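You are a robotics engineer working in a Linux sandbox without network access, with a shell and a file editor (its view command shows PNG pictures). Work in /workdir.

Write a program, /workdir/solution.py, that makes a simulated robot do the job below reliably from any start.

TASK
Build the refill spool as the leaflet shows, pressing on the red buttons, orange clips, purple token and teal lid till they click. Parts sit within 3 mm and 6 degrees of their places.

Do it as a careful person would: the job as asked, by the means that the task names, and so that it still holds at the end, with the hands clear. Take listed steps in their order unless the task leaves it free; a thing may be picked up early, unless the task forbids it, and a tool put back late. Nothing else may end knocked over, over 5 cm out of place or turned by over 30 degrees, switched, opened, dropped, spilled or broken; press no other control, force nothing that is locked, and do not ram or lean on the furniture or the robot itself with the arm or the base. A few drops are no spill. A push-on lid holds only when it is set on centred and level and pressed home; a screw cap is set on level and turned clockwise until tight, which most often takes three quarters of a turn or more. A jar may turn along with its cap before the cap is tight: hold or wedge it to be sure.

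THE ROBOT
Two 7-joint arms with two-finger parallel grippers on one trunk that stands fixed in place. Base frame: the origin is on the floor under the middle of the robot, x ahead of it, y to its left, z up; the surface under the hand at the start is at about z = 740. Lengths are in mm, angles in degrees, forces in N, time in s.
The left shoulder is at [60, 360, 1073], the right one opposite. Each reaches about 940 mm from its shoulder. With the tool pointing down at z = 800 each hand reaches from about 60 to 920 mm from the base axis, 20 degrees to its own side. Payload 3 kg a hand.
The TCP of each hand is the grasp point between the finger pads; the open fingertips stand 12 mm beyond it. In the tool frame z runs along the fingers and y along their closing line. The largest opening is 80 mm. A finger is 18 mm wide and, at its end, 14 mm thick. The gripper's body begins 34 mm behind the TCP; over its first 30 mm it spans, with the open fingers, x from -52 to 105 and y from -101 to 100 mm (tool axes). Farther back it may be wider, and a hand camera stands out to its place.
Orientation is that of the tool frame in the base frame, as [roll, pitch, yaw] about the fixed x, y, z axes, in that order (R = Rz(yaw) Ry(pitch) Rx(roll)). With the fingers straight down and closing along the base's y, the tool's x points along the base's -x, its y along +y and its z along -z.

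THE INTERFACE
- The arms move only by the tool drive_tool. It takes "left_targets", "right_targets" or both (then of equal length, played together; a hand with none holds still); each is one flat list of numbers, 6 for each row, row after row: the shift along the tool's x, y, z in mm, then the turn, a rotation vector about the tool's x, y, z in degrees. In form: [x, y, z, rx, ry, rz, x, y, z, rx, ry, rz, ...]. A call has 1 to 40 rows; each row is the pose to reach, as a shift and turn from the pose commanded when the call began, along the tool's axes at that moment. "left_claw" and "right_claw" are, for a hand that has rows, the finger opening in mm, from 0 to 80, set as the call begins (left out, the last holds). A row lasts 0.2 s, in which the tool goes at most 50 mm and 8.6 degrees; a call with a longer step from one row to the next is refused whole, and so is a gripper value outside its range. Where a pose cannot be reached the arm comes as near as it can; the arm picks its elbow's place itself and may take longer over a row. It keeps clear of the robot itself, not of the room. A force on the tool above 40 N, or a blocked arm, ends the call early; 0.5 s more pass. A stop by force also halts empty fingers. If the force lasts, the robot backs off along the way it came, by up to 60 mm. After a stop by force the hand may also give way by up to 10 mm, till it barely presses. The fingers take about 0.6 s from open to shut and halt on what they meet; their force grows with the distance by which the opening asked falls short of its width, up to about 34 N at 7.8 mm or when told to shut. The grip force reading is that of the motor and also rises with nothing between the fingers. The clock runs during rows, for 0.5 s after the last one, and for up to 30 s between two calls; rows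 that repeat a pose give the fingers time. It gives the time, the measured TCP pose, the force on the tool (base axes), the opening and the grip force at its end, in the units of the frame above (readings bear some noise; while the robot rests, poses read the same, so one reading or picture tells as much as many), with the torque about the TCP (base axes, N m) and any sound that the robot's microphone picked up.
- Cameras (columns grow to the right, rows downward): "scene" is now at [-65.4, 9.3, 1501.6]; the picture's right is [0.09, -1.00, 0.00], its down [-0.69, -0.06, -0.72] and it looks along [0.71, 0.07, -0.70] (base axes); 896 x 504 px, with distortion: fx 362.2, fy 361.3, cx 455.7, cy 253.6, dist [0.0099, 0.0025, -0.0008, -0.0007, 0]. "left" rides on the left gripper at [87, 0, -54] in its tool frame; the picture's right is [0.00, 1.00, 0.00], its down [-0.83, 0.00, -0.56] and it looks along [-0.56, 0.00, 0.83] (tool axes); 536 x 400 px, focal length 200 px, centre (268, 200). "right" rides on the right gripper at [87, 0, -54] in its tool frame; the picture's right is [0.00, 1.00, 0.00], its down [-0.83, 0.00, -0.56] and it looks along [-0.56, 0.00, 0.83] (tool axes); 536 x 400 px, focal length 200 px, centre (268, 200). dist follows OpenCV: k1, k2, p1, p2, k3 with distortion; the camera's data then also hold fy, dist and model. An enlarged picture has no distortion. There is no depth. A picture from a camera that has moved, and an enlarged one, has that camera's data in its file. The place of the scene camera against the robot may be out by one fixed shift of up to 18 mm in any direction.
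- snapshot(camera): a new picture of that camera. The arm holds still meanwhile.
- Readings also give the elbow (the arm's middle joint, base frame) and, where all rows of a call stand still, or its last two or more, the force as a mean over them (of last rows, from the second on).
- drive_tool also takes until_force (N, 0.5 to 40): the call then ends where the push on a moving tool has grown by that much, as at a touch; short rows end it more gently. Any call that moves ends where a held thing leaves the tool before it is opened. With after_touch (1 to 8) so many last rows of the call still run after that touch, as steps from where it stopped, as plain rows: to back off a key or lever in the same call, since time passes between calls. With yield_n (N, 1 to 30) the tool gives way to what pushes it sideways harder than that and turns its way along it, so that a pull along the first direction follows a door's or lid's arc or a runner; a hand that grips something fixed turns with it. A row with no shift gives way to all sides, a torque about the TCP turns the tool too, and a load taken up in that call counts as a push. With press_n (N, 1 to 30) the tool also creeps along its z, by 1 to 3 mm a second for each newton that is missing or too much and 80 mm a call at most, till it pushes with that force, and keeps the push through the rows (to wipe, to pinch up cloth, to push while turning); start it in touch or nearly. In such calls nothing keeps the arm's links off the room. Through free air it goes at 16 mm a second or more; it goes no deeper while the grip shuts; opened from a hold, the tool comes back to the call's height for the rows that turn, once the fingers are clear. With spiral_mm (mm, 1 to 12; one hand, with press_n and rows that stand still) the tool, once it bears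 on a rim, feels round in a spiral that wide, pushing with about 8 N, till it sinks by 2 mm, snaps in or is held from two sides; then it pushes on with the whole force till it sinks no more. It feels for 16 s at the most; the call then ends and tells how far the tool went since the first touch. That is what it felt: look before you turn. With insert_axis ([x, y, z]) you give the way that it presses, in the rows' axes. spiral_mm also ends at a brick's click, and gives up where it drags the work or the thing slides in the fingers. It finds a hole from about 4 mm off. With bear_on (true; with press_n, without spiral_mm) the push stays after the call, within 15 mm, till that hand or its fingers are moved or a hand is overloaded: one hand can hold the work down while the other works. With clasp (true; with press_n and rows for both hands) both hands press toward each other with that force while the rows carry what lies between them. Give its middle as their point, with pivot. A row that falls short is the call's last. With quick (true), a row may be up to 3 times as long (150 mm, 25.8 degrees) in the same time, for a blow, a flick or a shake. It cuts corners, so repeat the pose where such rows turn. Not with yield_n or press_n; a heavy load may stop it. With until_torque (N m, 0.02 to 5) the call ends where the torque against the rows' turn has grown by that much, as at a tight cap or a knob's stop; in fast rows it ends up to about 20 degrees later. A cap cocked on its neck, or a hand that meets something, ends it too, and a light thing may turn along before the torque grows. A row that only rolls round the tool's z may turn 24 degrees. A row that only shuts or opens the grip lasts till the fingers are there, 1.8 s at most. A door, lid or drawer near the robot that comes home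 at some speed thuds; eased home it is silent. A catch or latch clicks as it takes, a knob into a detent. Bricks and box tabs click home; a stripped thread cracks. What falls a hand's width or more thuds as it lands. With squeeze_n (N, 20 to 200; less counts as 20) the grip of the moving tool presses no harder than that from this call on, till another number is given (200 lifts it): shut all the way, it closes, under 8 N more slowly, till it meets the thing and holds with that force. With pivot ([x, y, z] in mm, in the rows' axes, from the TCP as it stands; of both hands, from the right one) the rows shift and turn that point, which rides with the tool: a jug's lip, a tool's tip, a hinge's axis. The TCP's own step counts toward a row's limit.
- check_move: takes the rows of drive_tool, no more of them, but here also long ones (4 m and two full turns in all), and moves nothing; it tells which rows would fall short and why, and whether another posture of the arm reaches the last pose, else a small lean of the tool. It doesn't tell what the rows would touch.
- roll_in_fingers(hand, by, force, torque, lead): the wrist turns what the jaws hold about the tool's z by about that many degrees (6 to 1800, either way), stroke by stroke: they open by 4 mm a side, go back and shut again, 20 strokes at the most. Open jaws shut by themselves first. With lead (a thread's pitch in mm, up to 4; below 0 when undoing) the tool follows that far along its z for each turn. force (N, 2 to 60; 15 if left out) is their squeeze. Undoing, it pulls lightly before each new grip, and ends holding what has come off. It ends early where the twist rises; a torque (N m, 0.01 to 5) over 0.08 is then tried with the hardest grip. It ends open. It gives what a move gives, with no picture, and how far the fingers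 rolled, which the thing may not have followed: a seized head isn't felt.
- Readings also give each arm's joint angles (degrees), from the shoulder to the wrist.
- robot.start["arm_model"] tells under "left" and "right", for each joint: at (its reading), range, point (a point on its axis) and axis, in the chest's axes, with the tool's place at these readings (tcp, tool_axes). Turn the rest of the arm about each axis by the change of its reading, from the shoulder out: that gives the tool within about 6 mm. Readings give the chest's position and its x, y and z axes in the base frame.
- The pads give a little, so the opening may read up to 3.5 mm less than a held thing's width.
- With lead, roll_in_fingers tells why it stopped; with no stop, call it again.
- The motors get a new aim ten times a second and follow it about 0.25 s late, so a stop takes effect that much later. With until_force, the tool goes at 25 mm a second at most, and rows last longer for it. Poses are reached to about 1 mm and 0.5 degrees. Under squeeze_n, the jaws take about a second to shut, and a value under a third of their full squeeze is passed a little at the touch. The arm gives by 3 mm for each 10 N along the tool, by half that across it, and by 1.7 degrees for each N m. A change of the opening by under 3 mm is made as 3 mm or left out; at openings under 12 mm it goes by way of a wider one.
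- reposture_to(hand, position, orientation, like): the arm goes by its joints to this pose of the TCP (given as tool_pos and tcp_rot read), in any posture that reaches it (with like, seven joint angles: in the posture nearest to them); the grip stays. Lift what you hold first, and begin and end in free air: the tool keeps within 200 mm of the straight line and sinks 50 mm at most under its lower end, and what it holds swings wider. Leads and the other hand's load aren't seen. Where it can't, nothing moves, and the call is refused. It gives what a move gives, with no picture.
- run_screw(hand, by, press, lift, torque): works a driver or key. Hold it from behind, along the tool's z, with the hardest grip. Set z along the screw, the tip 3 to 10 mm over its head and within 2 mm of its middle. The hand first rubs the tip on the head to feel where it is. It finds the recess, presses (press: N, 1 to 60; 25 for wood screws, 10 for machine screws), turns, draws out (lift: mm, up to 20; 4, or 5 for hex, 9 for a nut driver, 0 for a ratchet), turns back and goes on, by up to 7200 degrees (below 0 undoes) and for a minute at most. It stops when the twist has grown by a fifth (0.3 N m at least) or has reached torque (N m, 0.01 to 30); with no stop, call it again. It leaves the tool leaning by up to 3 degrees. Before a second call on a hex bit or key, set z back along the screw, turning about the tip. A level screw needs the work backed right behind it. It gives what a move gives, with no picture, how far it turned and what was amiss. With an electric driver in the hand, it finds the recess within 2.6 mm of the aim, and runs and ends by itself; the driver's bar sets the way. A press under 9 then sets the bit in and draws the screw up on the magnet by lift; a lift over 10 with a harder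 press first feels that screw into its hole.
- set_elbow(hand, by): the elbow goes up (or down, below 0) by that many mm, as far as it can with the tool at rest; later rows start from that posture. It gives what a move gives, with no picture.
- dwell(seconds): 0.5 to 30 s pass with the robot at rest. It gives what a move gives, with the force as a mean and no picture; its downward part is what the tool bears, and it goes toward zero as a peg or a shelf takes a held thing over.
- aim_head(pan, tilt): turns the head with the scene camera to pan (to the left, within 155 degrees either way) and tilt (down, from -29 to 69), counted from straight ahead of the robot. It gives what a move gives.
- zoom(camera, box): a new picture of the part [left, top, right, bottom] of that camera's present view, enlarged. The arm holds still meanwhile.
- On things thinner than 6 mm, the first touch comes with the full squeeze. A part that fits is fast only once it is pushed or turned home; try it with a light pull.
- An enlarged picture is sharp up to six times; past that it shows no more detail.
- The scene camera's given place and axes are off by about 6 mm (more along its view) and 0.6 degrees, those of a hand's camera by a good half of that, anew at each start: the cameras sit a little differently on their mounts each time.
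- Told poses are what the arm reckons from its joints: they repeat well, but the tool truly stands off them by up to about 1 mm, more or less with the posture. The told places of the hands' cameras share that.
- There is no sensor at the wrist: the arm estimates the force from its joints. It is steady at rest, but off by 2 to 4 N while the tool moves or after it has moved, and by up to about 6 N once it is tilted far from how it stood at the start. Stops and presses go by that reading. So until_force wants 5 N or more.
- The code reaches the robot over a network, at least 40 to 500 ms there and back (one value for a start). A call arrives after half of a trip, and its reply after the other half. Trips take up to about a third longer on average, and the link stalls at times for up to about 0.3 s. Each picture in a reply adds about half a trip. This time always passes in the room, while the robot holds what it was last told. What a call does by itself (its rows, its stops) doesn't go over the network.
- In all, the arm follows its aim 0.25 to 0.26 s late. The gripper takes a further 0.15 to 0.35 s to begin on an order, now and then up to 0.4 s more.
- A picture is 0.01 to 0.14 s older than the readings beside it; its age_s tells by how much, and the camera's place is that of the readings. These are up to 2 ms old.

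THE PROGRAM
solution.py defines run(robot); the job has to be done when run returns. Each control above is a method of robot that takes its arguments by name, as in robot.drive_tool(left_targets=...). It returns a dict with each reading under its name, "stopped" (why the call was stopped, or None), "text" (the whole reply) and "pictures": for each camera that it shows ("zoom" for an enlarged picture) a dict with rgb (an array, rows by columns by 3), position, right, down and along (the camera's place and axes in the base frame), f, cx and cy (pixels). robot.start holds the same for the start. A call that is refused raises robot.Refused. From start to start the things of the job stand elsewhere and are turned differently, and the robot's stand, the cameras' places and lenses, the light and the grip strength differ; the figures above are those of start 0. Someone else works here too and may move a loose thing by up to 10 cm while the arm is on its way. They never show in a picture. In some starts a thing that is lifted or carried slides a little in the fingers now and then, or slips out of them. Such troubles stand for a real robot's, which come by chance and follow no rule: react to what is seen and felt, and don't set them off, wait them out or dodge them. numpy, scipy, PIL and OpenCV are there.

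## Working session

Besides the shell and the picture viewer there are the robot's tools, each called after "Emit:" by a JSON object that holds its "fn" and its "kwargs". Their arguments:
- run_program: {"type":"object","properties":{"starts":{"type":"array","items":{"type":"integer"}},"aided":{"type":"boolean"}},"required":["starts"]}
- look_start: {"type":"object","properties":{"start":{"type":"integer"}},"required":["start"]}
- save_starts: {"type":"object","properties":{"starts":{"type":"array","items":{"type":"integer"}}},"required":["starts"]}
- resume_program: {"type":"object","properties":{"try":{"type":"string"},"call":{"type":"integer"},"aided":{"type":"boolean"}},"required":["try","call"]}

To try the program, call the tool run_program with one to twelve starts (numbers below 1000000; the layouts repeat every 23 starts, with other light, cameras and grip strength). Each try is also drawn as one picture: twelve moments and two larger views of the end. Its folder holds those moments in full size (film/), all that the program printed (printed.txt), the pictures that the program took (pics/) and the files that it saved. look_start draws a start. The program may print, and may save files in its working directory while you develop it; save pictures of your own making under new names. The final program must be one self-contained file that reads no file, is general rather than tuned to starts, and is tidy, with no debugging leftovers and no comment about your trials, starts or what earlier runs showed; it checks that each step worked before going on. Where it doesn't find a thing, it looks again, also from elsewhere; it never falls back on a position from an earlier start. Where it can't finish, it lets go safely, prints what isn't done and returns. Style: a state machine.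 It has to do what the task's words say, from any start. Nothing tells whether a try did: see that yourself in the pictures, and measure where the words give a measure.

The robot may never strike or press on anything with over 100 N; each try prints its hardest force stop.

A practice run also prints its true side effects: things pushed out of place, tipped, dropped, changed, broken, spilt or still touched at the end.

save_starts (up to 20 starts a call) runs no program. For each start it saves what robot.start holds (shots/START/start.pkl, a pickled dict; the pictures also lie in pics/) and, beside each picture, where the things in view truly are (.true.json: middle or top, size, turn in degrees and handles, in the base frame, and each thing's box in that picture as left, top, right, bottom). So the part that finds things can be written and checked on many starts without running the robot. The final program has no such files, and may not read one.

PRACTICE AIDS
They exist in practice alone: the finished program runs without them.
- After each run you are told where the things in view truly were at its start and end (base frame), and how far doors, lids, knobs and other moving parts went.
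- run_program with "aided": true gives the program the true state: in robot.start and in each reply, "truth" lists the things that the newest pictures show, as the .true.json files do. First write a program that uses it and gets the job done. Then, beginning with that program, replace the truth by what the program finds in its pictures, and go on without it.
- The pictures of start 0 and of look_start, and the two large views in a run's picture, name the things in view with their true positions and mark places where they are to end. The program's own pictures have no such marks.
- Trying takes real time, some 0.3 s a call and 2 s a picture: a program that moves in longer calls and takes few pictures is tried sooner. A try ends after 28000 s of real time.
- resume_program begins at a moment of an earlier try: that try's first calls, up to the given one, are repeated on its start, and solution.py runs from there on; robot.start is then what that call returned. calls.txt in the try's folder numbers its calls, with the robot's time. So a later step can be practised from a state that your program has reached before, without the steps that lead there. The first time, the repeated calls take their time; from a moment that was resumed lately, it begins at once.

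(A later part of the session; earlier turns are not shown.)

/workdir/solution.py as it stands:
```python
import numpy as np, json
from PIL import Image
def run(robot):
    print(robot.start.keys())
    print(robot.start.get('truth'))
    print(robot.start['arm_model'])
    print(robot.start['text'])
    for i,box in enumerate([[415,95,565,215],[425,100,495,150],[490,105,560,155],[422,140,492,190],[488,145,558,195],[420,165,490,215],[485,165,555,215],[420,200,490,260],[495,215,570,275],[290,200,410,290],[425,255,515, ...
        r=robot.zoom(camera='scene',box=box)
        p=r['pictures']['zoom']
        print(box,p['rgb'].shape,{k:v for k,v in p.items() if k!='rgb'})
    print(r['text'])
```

View /workdir/runs/001_start0/pics/001_zoom.png

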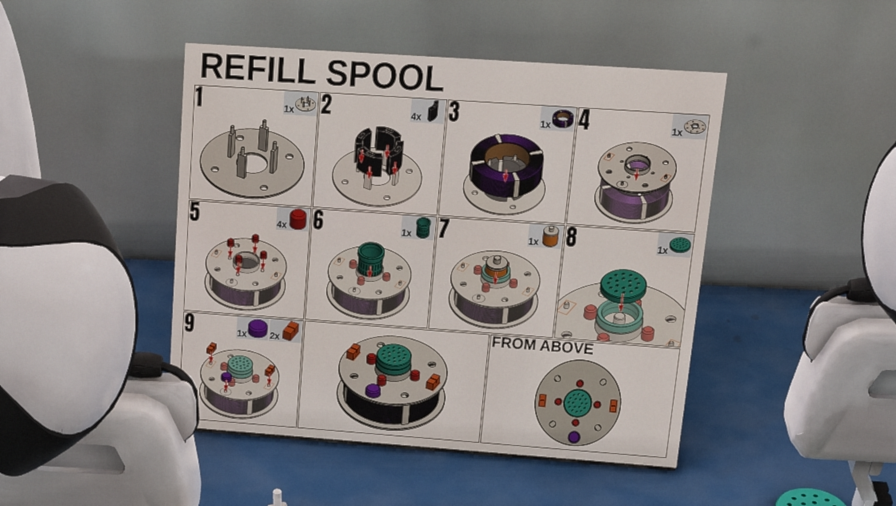

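View /workdir/runs/001_start0/pics/002_zoom.png

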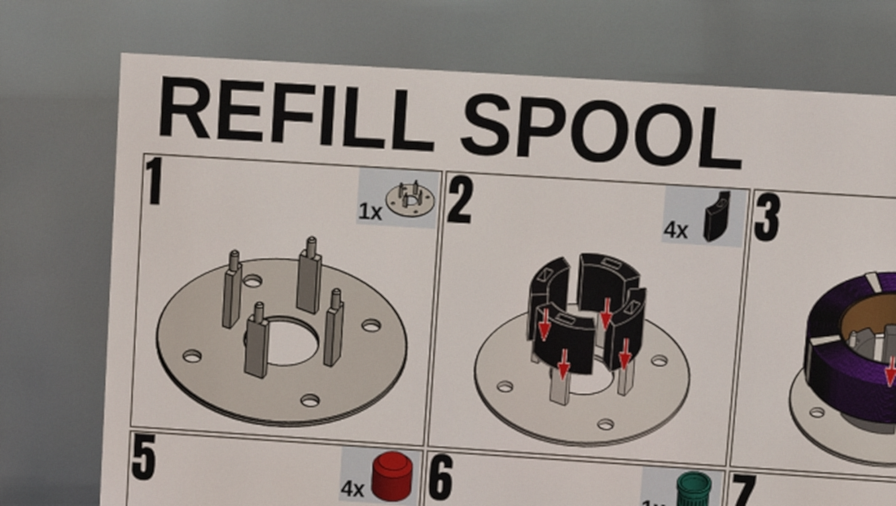

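View /workdir/runs/001_start0/pics/008_zoom.png

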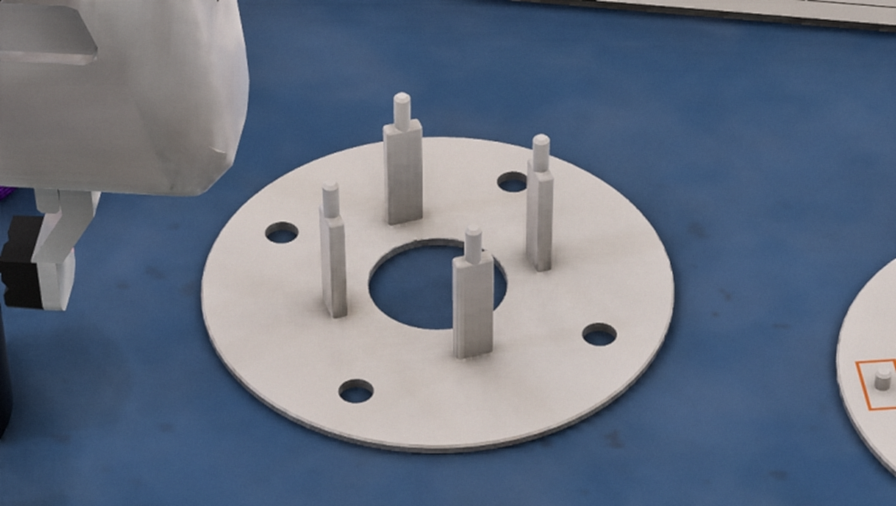

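View /workdir/runs/001_start0/pics/009_zoom.png

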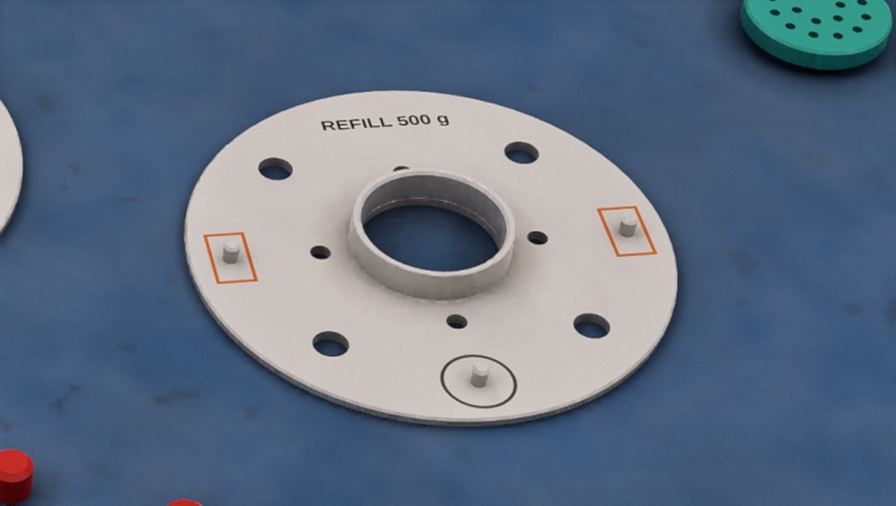

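View /workdir/runs/001_start0/film.png

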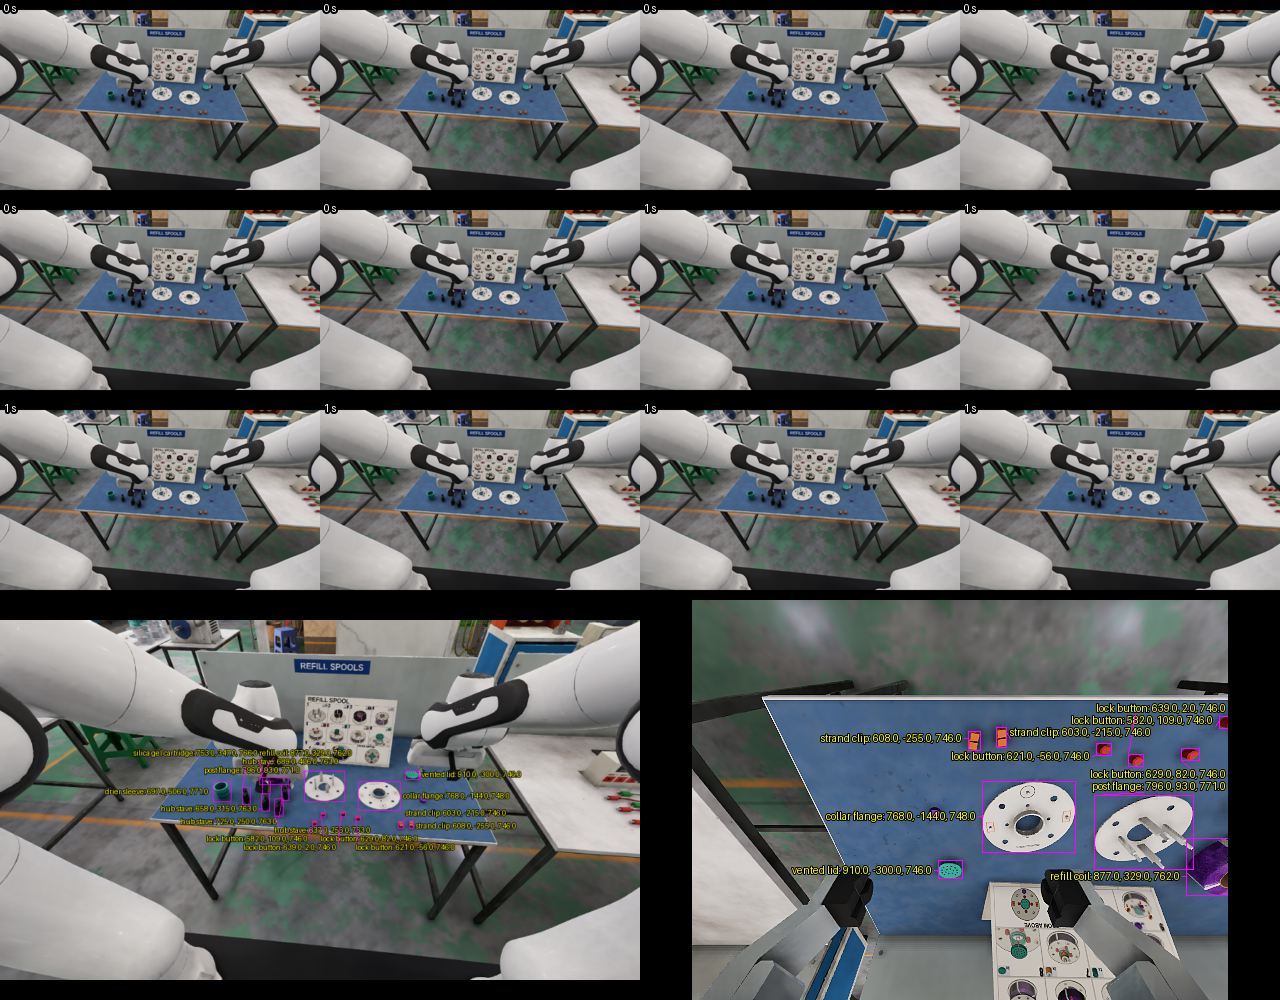

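View /workdir/runs/001_start0/pics/003_zoom.png

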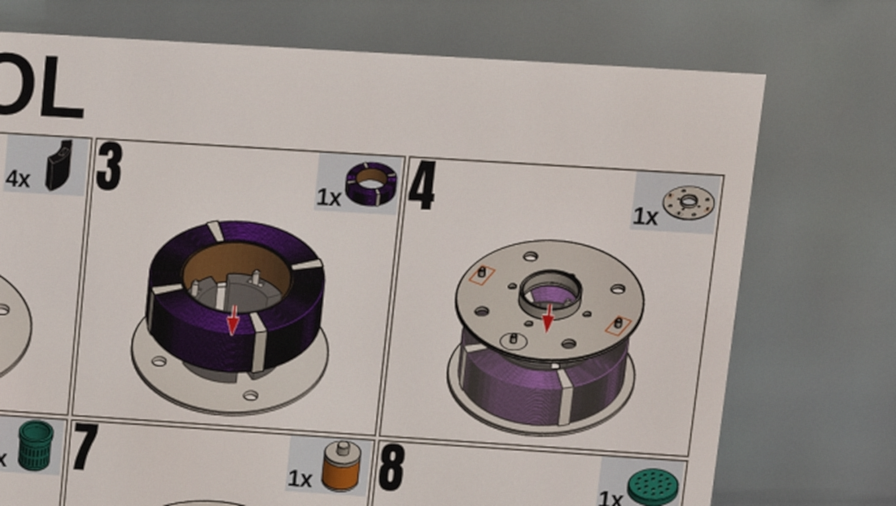

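View /workdir/runs/001_start0/pics/004_zoom.png

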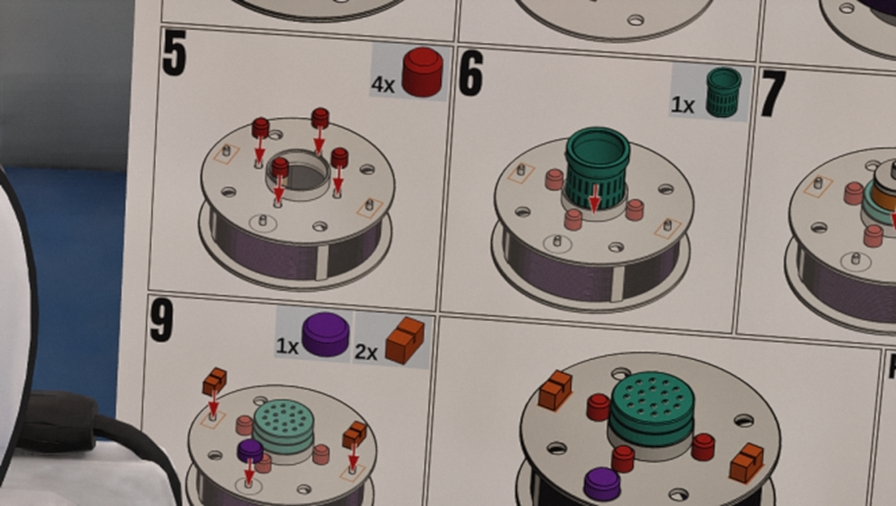

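View /workdir/runs/001_start0/pics/005_zoom.png

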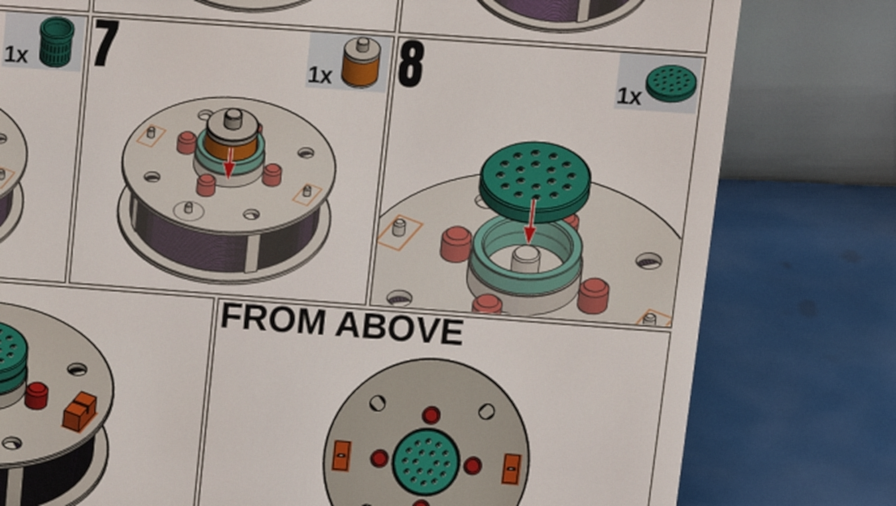

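View /workdir/runs/001_start0/pics/006_zoom.png

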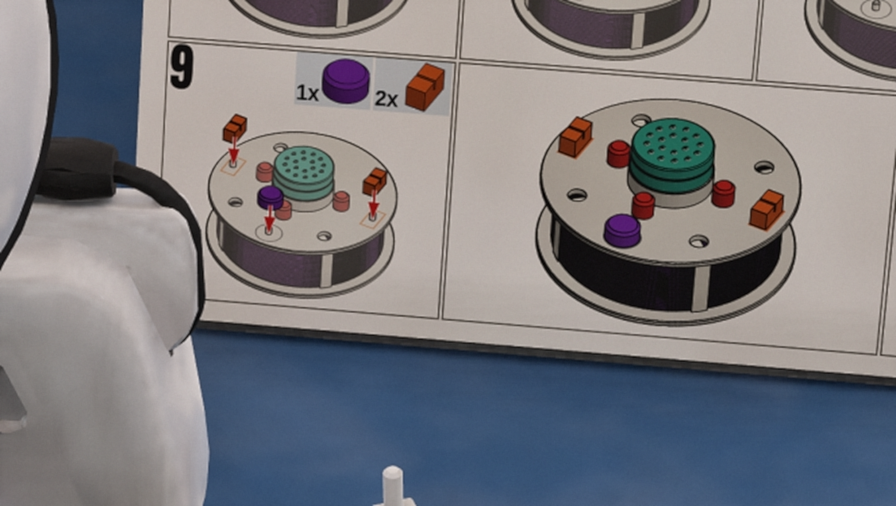

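View /workdir/runs/001_start0/pics/007_zoom.png

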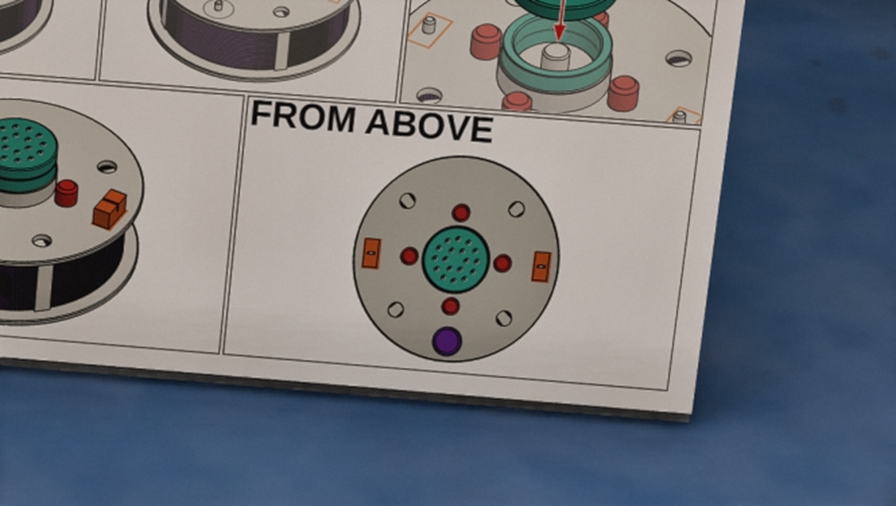

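View /workdir/runs/001_start0/pics/010_zoom.png

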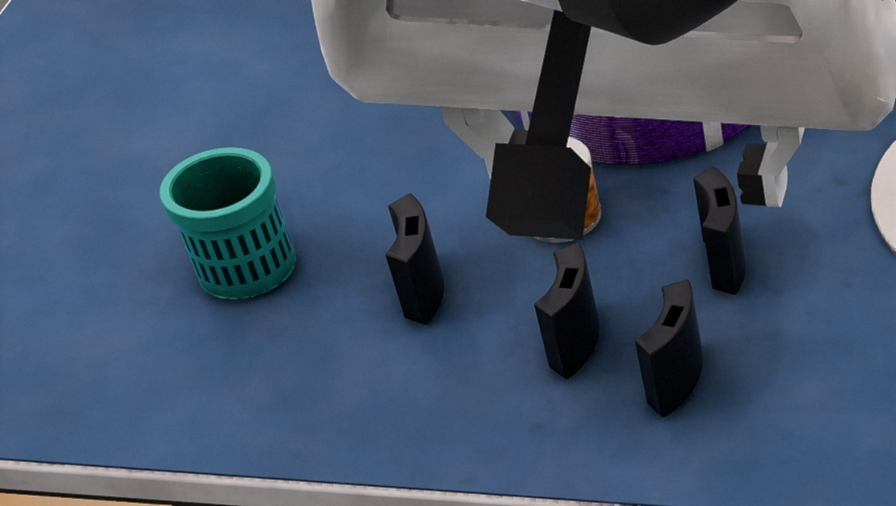

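View /workdir/runs/001_start0/pics/012_zoom.png

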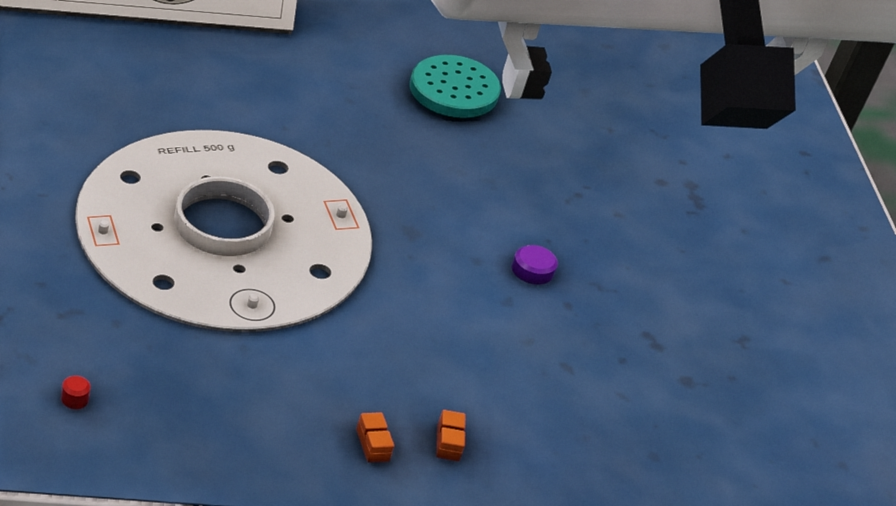

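```bash
cd /workdir; python3 - <<'EOF'
import json,pickle,numpy as np
from PIL import Image
ims=[]
for s in range(12):
    d=pickle.load(open(f'shots/{s}/start.pkl','rb'))
    print('START',s,d['left_tool_pos'],d['left_tcp_rot'],d['right_tool_pos'],d['right_tcp_rot'],d['chest position'],d['head pan, tilt'],d['pictures']['scene']['position'],d['pictures']['scene']['f'],d['pictures']['left']['f'])
    allt={}
    for c in ['scene','left','right']:
        t=json.load(open(f'shots/{s}/pics/000_{c}.true.json'))['things']
        for x in t: allt[(x['name'],tuple(x['centre']))]=x
    print('   '+'; '.join(f"{k[0]} {[int(v) for v in k[1]]} y{int(x['yaw'])} s{[int(v) for v in x['size']]}" for k,x in allt.items()))
    ims.append(Image.fromarray(d['pictures']['scene']['rgb']).crop((150,60,750,360)))
W=Image.new('RGB',(1800,1200))
for i,im in enumerate(ims): W.paste(im,((i%3)*600,(i//3)*300))
W.save('pics/m_starts.png')
EOF
```

```text
START 0 [503.0, 209.0, 1000.0] [-180.0, 0.0, 179.9] [595.5, -276.9, 999.5] [-180.0, -0.1, -180.0] [-0.2, 0.0, 1072.9] [5.4, 44.2] [ -65.4    9.3 1501.6] 362.2 199.9
   post flange [796, 93, 771] y-66 s[176, 176, 62]; hub stave [725, 250, 763] y-71 s[21, 56, 46]; hub stave [658, 315, 763] y-89 s[21, 56, 46]; hub stave [637, 256, 763] y-97 s[21, 56, 46]; hub stave [689, 406, 763] y-74 s[21, 56, 46]; refill coil [877, 329, 762] y-92 s[156, 156, 44]; collar flange [768, -144, 748] y-79 s[176, 176, 16]; drier sleeve [697, 506, 771] y-104 s[56, 56, 62]; silica gel cartridge [753, 347, 766] y-80 s[43, 43, 53]; lock button [629, 82, 746] y-85 s[15, 15, 13]; lock button [582, 109, 746] y-96 s[15, 15, 13]; lock button [621, -56, 746] y-130 s[15, 15, 13]; lock button [639, 2, 746] y-60 s[15, 15, 13]; vented lid [910, -300, 746] y-74 s[56, 56, 13]; strand clip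 [603, -215, 746] y-81 s[12, 24, 13]; strand clip [608, -255, 746] y-99 s[12, 24, 13]
START 1 [586.0, 220.2, 1027.1] [180.0, 0.0, -180.0] [618.8, -267.5, 1032.8] [-180.0, -0.1, -179.9] [-0.0, 0.1, 1073.0] [7.0, 43.8] [ -65.3   12.1 1502.1] 348.4 199.9
   post flange [791, 96, 771] y-91 s[176, 176, 62]; hub stave [629, 231, 763] y-67 s[21, 56, 46]; hub stave [636, 292, 763] y-69 s[21, 56, 46]; hub stave [631, 349, 763] y-70 s[21, 56, 46]; hub stave [675, 477, 763] y-73 s[21, 56, 46]; refill coil [790, 310, 762] y-59 s[156, 156, 44]; collar flange [783, -117, 748] y-86 s[176, 176, 16]; drier sleeve [801, 486, 771] y-72 s[56, 56, 62]; silica gel cartridge [894, 516, 766] y-95 s[43, 43, 53]; lock button [669, 48, 746] y-83 s[15, 15, 13]; lock button [656, -78, 746] y-118 s[15, 15, 13]; lock button [609, -79, 746] y-89 s[15, 15, 13]; lock button [653, -40, 746] y-56 s[15, 15, 13]; vented lid [922, -306, 746] y-92 s[56, 56, 13]; strand clip [695, -254, 746] y-84 s[12, 24, 13]; strand clip [615, -163, 746] y-76 s[12, 24, 13]
START 2 [490.9, 235.5, 997.9] [-180.0, 0.0, 180.0] [479.8, -205.2, 1036.7] [180.0, 0.0, 180.0] [-0.1, 0.1, 1073.0] [5.7, 44.3] [ -65.6    9.8 1501.3] 334.6 199.9
   post flange [800, 81, 771] y-78 s[176, 176, 62]; hub stave [608, 162, 763] y-78 s[21, 56, 46]; hub stave [632, 287, 763] y-78 s[21, 56, 46]; hub stave [617, 351, 763] y-89 s[21, 56, 46]; hub stave [611, 438, 763] y-60 s[21, 56, 46]; refill coil [773, 307, 762] y-81 s[156, 156, 44]; collar flange [805, -141, 748] y-95 s[176, 176, 16]; drier sleeve [727, 508, 771] y-118 s[56, 56, 62]; silica gel cartridge [821, 482, 766] y-103 s[43, 43, 53]; lock button [661, 76, 746] y-114 s[15, 15, 13]; lock button [654, -55, 746] y-66 s[15, 15, 13]; lock button [671, -101, 746] y-61 s[15, 15, 13]; lock button [592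, -54, 746] y-75 s[15, 15, 13]; vented lid [816, -312, 746] y-58 s[56, 56, 13]; strand clip [714, -265, 746] y-126 s[12, 24, 13]; strand clip [603, -248, 746] y-93 s[12, 24, 13]
START 3 [573.4, 226.9, 1032.5] [-180.0, 0.0, 179.9] [648.2, -225.5, 1045.9] [180.0, 0.0, 179.9] [-0.1, -0.0, 1072.8] [7.0, 43.3] [ -64.8   12.1 1503. ] 308.1 199.9
   post flange [793, 67, 771] y-86 s[176, 176, 62]; hub stave [666, 225, 763] y-91 s[21, 56, 46]; hub stave [713, 349, 763] y-54 s[21, 56, 46]; hub stave [602, 372, 763] y-101 s[21, 56, 46]; hub stave [678, 439, 763] y-104 s[21, 56, 46]; refill coil [849, 291, 762] y-85 s[156, 156, 44]; collar flange [819, -141, 748] y-88 s[176, 176, 16]; drier sleeve [802, 517, 771] y-68 s[56, 56, 62]; silica gel cartridge [892, 490, 766] y-100 s[43, 43, 53]; lock button [600, 136, 746] y-82 s[15, 15, 13]; lock button [590, -28, 746] y-92 s[15, 15, 13]; lock button [677, -163, 746] y-116 s[15, 15, 13]; lock button [623, -45, 746] y-61 s[15, 15, 13]; vented lid [923, -296, 746] y-88 s[56, 56, 13]; strand clip [701, -270, 746] y-99 s[12, 24, 13]; strand clip [658, -287, 746] y-82 s[12, 24, 13]
START 4 [582.4, 245.6, 1011.6] [-180.0, -0.1, -179.9] [491.6, -204.4, 1003.4] [-180.0, 0.1, 179.9] [-0.1, 0.0, 1073.0] [3.6, 43.0] [ -63.9    6.3 1503.7] 339.1 199.9
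   post flange [794, 89, 771] y-99 s[176, 176, 62]; hub stave [646, 187, 763] y-69 s[21, 56, 46]; hub stave [625, 258, 763] y-75 s[21, 56, 46]; hub stave [653, 336, 763] y-103 s[21, 56, 46]; hub stave [673, 477, 763] y-115 s[21, 56, 46]; refill coil [859, 292, 762] y-87 s[156, 156, 44]; collar flange [782, -138, 748] y-102 s[176, 176, 16]; drier sleeve [758, 440, 771] y-126 s[56, 56, 62]; silica gel cartridge [867, 522, 766] y-94 s[43, 43, 53]; lock button [631, 66, 746] y-85 s[15, 15, 13]; lock button [643, 2, 746] y-83 s[15, 15, 13]; lock button [649, -141, 746] y-66 s[15, 15, 13]; lock button [605, -58, 746] y-78 s[15, 15, 13]; vented lid [796, -343, 746] y-60 s[56, 56, 13]; strand clip [705, -275, 746] y-113 s[12, 24, 13]; strand clip [661, -298, 746] y-60 s[12, 24, 13]
START 5 [541.6, 267.1, 1064.2] [-180.0, 0.0, -180.0] [599.6, -295.4, 1069.9] [180.0, 0.0, -180.0] [0.0, -0.1, 1073.1] [4.9, 43.4] [ -64.4    8.6 1503. ] 409.7 199.9
   post flange [787, 117, 771] y-99 s[176, 176, 62]; hub stave [617, 247, 763] y-93 s[21, 56, 46]; hub stave [638, 173, 763] y-63 s[21, 56, 46]; hub stave [613, 332, 763] y-71 s[21, 56, 46]; hub stave [647, 480, 763] y-100 s[21, 56, 46]; refill coil [805, 324, 762] y-79 s[156, 156, 44]; collar flange [786, -151, 748] y-93 s[176, 176, 16]; drier sleeve [755, 485, 771] y-61 s[56, 56, 62]; silica gel cartridge [858, 524, 766] y-90 s[43, 43, 53]; lock button [650, -20, 746] y-89 s[15, 15, 13]; lock button [721, -33, 746] y-66 s[15, 15, 13]; lock button [659, 37, 746] y-111 s[15, 15, 13]; lock button [588, -154, 746] y-57 s[15, 15, 13]; vented lid [932, -249, 746] y-88 s[56, 56, 13]; strand clip [665, -144, 746] y-81 s[12, 24, 13]; strand clip [629, -281, 746] y-58 s[12, 24, 13]
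START 6 [577.2, 303.2, 1058.3] [180.0, 0.0, 179.9] [621.7, -243.2, 983.9] [180.0, 0.0, 180.0] [-0.1, 0.1, 1072.9] [4.6, 44.0] [ -65.     8.  1501.9] 368.1 199.9
   post flange [778, 82, 771] y-90 s[176, 176, 62]; hub stave [622, 237, 763] y-83 s[21, 56, 46]; hub stave [640, 184, 763] y-86 s[21, 56, 46]; hub stave [650, 310, 763] y-78 s[21, 56, 46]; hub stave [641, 456, 763] y-112 s[21, 56, 46]; refill coil [795, 338, 762] y-108 s[156, 156, 44]; collar flange [786, -138, 748] y-104 s[176, 176, 16]; drier sleeve [830, 526, 771] y-61 s[56, 56, 62]; silica gel cartridge [949, 398, 766] y-97 s[43, 43, 53]; lock button [628, 116, 746] y-94 s[15, 15, 13]; lock button [598, 20, 746] y-74 s[15, 15, 13]; lock button [656, 33, 746] y-108 s[15, 15, 13]; lock button [644, -111, 746] y-102 s[15, 15, 13]; vented lid [868, -321, 746] y-60 s[56, 56, 13]; strand clip [620, -160, 746] y-88 s[12, 24, 13]; strand clip [605, -215, 746] y-94 s[12, 24, 13]
START 7 [476.1, 224.4, 1070.9] [180.0, 0.0, -180.0] [644.6, -265.1, 1082.1] [-180.0, -0.1, 179.9] [-0.1, -0.0, 1073.0] [2.5, 42.9] [ -63.6    4.3 1503.8] 316.8 199.9
   post flange [822, 108, 771] y-95 s[176, 176, 62]; hub stave [649, 184, 763] y-97 s[21, 56, 46]; hub stave [669, 255, 763] y-109 s[21, 56, 46]; hub stave [613, 360, 763] y-77 s[21, 56, 46]; hub stave [627, 434, 763] y-61 s[21, 56, 46]; refill coil [811, 330, 762] y-108 s[156, 156, 44]; collar flange [829, -121, 748] y-96 s[176, 176, 16]; drier sleeve [773, 510, 771] y-80 s[56, 56, 62]; silica gel cartridge [852, 510, 766] y-106 s[43, 43, 53]; lock button [613, 92, 746] y-70 s[15, 15, 13]; lock button [584, 13, 746] y-59 s[15, 15, 13]; lock button [635, 26, 746] y-55 s[15, 15, 13]; lock button [697, -111, 746] y-94 s[15, 15, 13]; vented lid [873, -299, 746] y-88 s[56, 56, 13]; strand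 clip [698, -254, 746] y-52 s[12, 24, 13]; strand clip [661, -162, 746] y-54 s[12, 24, 13]
START 8 [502.4, 199.4, 1024.8] [-179.9, -0.1, 179.9] [510.9, -173.7, 1025.6] [-180.0, 0.0, -180.0] [0.0, -0.1, 1073.1] [4.9, 43.3] [ -64.4    8.6 1503. ] 338.4 199.9
   post flange [761, 106, 771] y-80 s[176, 176, 62]; hub stave [608, 235, 763] y-90 s[21, 56, 46]; hub stave [669, 311, 763] y-68 s[21, 56, 46]; hub stave [681, 244, 763] y-99 s[21, 56, 46]; hub stave [667, 438, 763] y-96 s[21, 56, 46]; refill coil [837, 330, 762] y-115 s[156, 156, 44]; collar flange [781, -112, 748] y-96 s[176, 176, 16]; drier sleeve [749, 513, 771] y-71 s[56, 56, 62]; silica gel cartridge [864, 482, 766] y-119 s[43, 43, 53]; lock button [629, 110, 746] y-59 s[15, 15, 13]; lock button [604, 34, 746] y-57 s[15, 15, 13]; lock button [606, -57, 746] y-95 s[15, 15, 13]; lock button [649, -127, 746] y-93 s[15, 15, 13]; vented lid [821, -299, 746] y-66 s[56, 56, 13]; strand clip [610, -196, 746] y-107 s[12, 24, 13]; strand clip [604, -283, 746] y-114 s[12, 24, 13]
START 9 [556.8, 328.2, 990.3] [-179.8, -0.2, -179.8] [524.9, -227.9, 981.0] [180.0, 0.0, -180.0] [0.0, -0.0, 1073.0] [2.3, 43.9] [ -64.7    4.  1502. ] 346.9 199.9
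   post flange [775, 109, 771] y-102 s[176, 176, 62]; hub stave [604, 246, 763] y-100 s[21, 56, 46]; hub stave [603, 296, 763] y-90 s[21, 56, 46]; hub stave [630, 369, 763] y-76 s[21, 56, 46]; hub stave [612, 443, 763] y-67 s[21, 56, 46]; refill coil [780, 332, 762] y-111 s[156, 156, 44]; collar flange [826, -150, 748] y-89 s[176, 176, 16]; drier sleeve [700, 492, 771] y-69 s[56, 56, 62]; silica gel cartridge [925, 393, 766] y-108 s[43, 43, 53]; lock button [598, 175, 746] y-101 s[15, 15, 13]; lock button [656, -90, 746] y-69 s[15, 15, 13]; lock button [610, -52, 746] y-125 s[15, 15, 13]; lock button [617, -98, 746] y-119 s[15, 15, 13]; vented lid [735, -338, 746] y-96 s[56, 56, 13]; strand clip [595, -167, 746] y-111 s[12, 24, 13]; strand clip [643, -229, 746] y-74 s[12, 24, 13]
START 10 [628.0, 255.7, 1015.8] [-180.0, 0.0, 180.0] [514.3, -137.2, 1085.3] [180.0, 0.0, 179.8] [-0.1, 0.1, 1073.2] [5.2, 45.0] [ -66.2    8.9 1500.1] 319.9 199.9
   post flange [783, 130, 771] y-92 s[176, 176, 62]; hub stave [614, 172, 763] y-89 s[21, 56, 46]; hub stave [627, 303, 763] y-102 s[21, 56, 46]; hub stave [721, 439, 763] y-95 s[21, 56, 46]; hub stave [656, 372, 763] y-60 s[21, 56, 46]; refill coil [847, 348, 762] y-89 s[156, 156, 44]; collar flange [762, -127, 748] y-106 s[176, 176, 16]; drier sleeve [735, 525, 771] y-96 s[56, 56, 62]; silica gel cartridge [825, 471, 766] y-105 s[43, 43, 53]; lock button [598, 132, 746] y-74 s[15, 15, 13]; lock button [622, 3, 746] y-111 s[15, 15, 13]; lock button [624, 46, 746] y-105 s[15, 15, 13]; lock button [603, -139, 746] y-54 s[15, 15, 13]; vented lid [903, -303, 746] y-88 s[56, 56, 13]; strand clip [595, -199, 746] y-74 s[12, 24, 13]; strand clip [763, -301, 746] y-59 s[12, 24, 13]
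START 11 [543.7, 289.5, 997.8] [-180.0, 0.0, -180.0] [636.2, -194.5, 1049.0] [-180.0, 0.0, -180.0] [0.1, 0.3, 1072.9] [2.8, 44.5] [ -65.4    4.9 1501. ] 348.7 199.9
   post flange [764, 91, 771] y-112 s[176, 176, 62]; hub stave [614, 254, 763] y-112 s[21, 56, 46]; hub stave [596, 314, 763] y-84 s[21, 56, 46]; hub stave [722, 444, 763] y-88 s[21, 56, 46]; hub stave [649, 361, 763] y-93 s[21, 56, 46]; refill coil [787, 329, 762] y-96 s[156, 156, 44]; collar flange [803, -144, 748] y-85 s[176, 176, 16]; drier sleeve [731, 508, 771] y-117 s[56, 56, 62]; silica gel cartridge [936, 502, 766] y-116 s[43, 43, 53]; lock button [593, 132, 746] y-97 s[15, 15, 13]; lock button [591, 72, 746] y-68 s[15, 15, 13]; lock button [595, -10, 746] y-115 s[15, 15, 13]; lock button [621, -144, 746] y-120 s[15, 15, 13]; vented lid [897, -326, 746] y-70 s[56, 56, 13]; strand clip [586, -227, 746] y-115 s[12, 24, 13]; strand clip [673, -199, 746] y-113 s[12, 24, 13]
```

View /workdir/pics/m_starts.png

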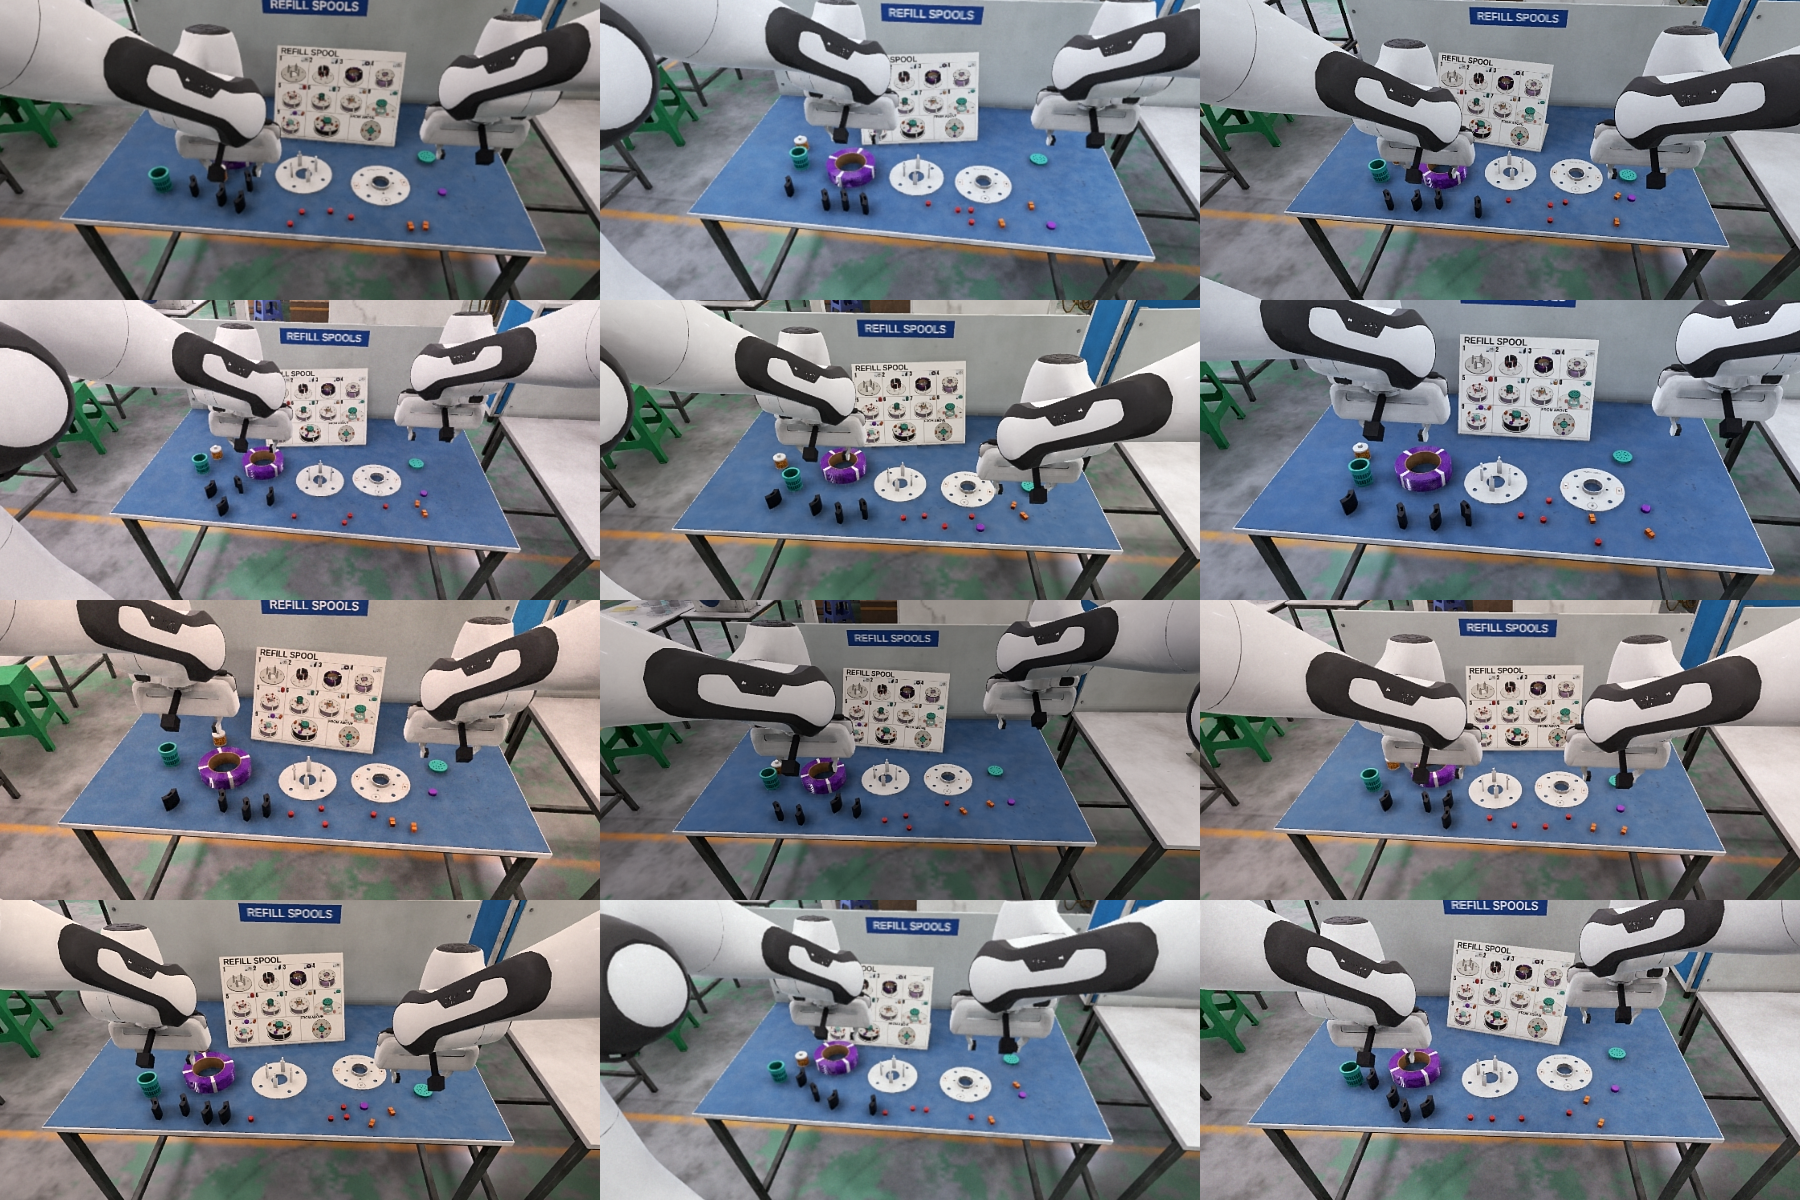

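```bash
mkdir -p /workdir/dev; cd /workdir; cat > dev/base0.py <<'EOF'
import numpy as np, json, time, pickle
from scipy.spatial.transform import Rotation as Rot
def rpy(r): return Rot.from_euler('xyz',r,degrees=True).as_matrix()
def down(yaw, lean=0.0, az=0.0):
    # tool x points along yaw (camera side); lean: fingers lean toward azimuth az
    R=Rot.from_euler('z',yaw,degrees=True).as_matrix()@np.diag([1.,-1,-1])
    a=np.radians(az)
    return Rot.from_rotvec(np.radians(lean)*np.array([np.sin(a),-np.cos(a),0])).as_matrix()@R
class B:
    def __init__(s,robot):
        s.robot=robot; s.r=robot.start
    def pose(s,h): return np.array(s.r[h+'_tool_pos'],float), rpy(s.r[h+'_tcp_rot'])
    def rows(s,h,p,R,step=40,astep=8,turn=None):
        p0,R0=s.pose(h)
        d=R0.T@(np.array(p,float)-p0); w=Rot.from_matrix(R0.T@R).as_rotvec(degrees=True)
        n=int(max(1,np.ceil(np.linalg.norm(d)/step),np.ceil(np.linalg.norm(w)/astep)))
        return [float(v) for i in range(1,n+1) for v in np.r_[d*i/n,w*i/n]]
    def go(s,h,p,R,step=40,claw=None,**k):
        rows=s.rows(h,p,R,step)
        a={h+'_targets':rows}
        if claw is not None:a[h+'_claw']=claw
        t=time.time()
        s.r=s.robot.drive_tool(**a,**k)
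        p1,R1=s.pose(h)
        print('go',h,np.round(p,1),'err',np.round(p1-p,2),np.round(Rot.from_matrix(R1@R.T).as_rotvec(degrees=True),2),'F',s.r[h+'_contact_force'],'w',s.r[h+'_width'],'q',s.r[h+'_joint angles'],'stop',s.r['stopped'],'t',s.r['t'],'real %.1f'%(time.time()-t),list(s.r.get('pictures',{}).keys()))
        return s.r
    def zoom_at(s,h,P,half):
        p,R=s.pose(h)
        c=R.T@(np.array(P,float)-p)-np.array([87,0,-54.])
        u=268+200*c[1]/(c@[-.56,0,.83]); v=200+200*(c@[-.83,0,-.56])/(c@[-.56,0,.83])
        hw=max(44.7,200*half/(c@[-.56,0,.83])); hh=hw*400/536
        u=np.clip(u,hw,536-hw); v=np.clip(v,hh,400-hh)
        t=time.time()
        r=s.robot.zoom(camera=h,box=[int(u-hw),int(v-hh),int(u+hw),int(v+hh)])
        print('zoom',r['pictures']['zoom']['rgb'].shape,r['pictures']['zoom']['f'],'real %.1f'%(time.time()-t))
        return r
EOF
cat dev/base0.py > solution.py; cat >> solution.py <<'EOF'
def run(robot):
    b=B(robot)
    print([m for m in dir(robot) if not m.startswith('_')])
    r=b.go('left',[620,150,950],down(180))
    print(r['text']); print(r.keys())
    b.go('left',[620,150,950],down(180))
    b.go('left',[620,150,950],down(180))
    b.go('left',[620,150,950],down(90))
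    b.go('left',[620,150,950],down(0))
    t=time.time(); r=robot.snapshot(camera='left'); print(time.time()-t, r['text'])
    b.go('left',[700,93,880],down(0))
    b.go('left',[780,93,860],down(0))
    b.zoom_at('left',[796,93,760],110)
    b.zoom_at('left',[796,93,780],50)
    b.go('left',[790,93,860],down(90))
    b.zoom_at('left',[796,93,760],110)
    b.go('left',[790,93,860],down(180))
    b.zoom_at('left',[796,93,760],110)
    b.zoom_at('left',[796,93,780],50)
    robot.zoom(camera='scene',box=[400,150,520,260])
    r=robot.check_move(left_targets=b.rows('left',[949,398,900],down(180)))
    print(r['text'])
    b.go('left',[670,300,850],down(180))
    b.zoom_at('left',[658,315,770],50)
    b.zoom_at('left',[637,256,770],50)
    b.go('left',[800,330,850],down(180))
    b.zoom_at('left',[753,347,770],50)
    b.zoom_at('left',[877,329,770],110)
    b.go('left',[740,500,850],down(180))
    b.zoom_at('left',[697,506,770],60)
    b.go('right',[790,-150,830],down(180))
    b.zoom_at('right',[768,-144,745],110)
    b.zoom_at('right',[910,-300,745],50)
    b.go('right',[660,-240,790],down(180))
    b.zoom_at('right',[605,-235,745],50)
    b.go('right',[640,-56,780],down(180))
    b.zoom_at('right',[621,-56,745],20)
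    robot.zoom(camera='scene',box=[450,200,570,300])
EOF
```

```text
(no output)
```

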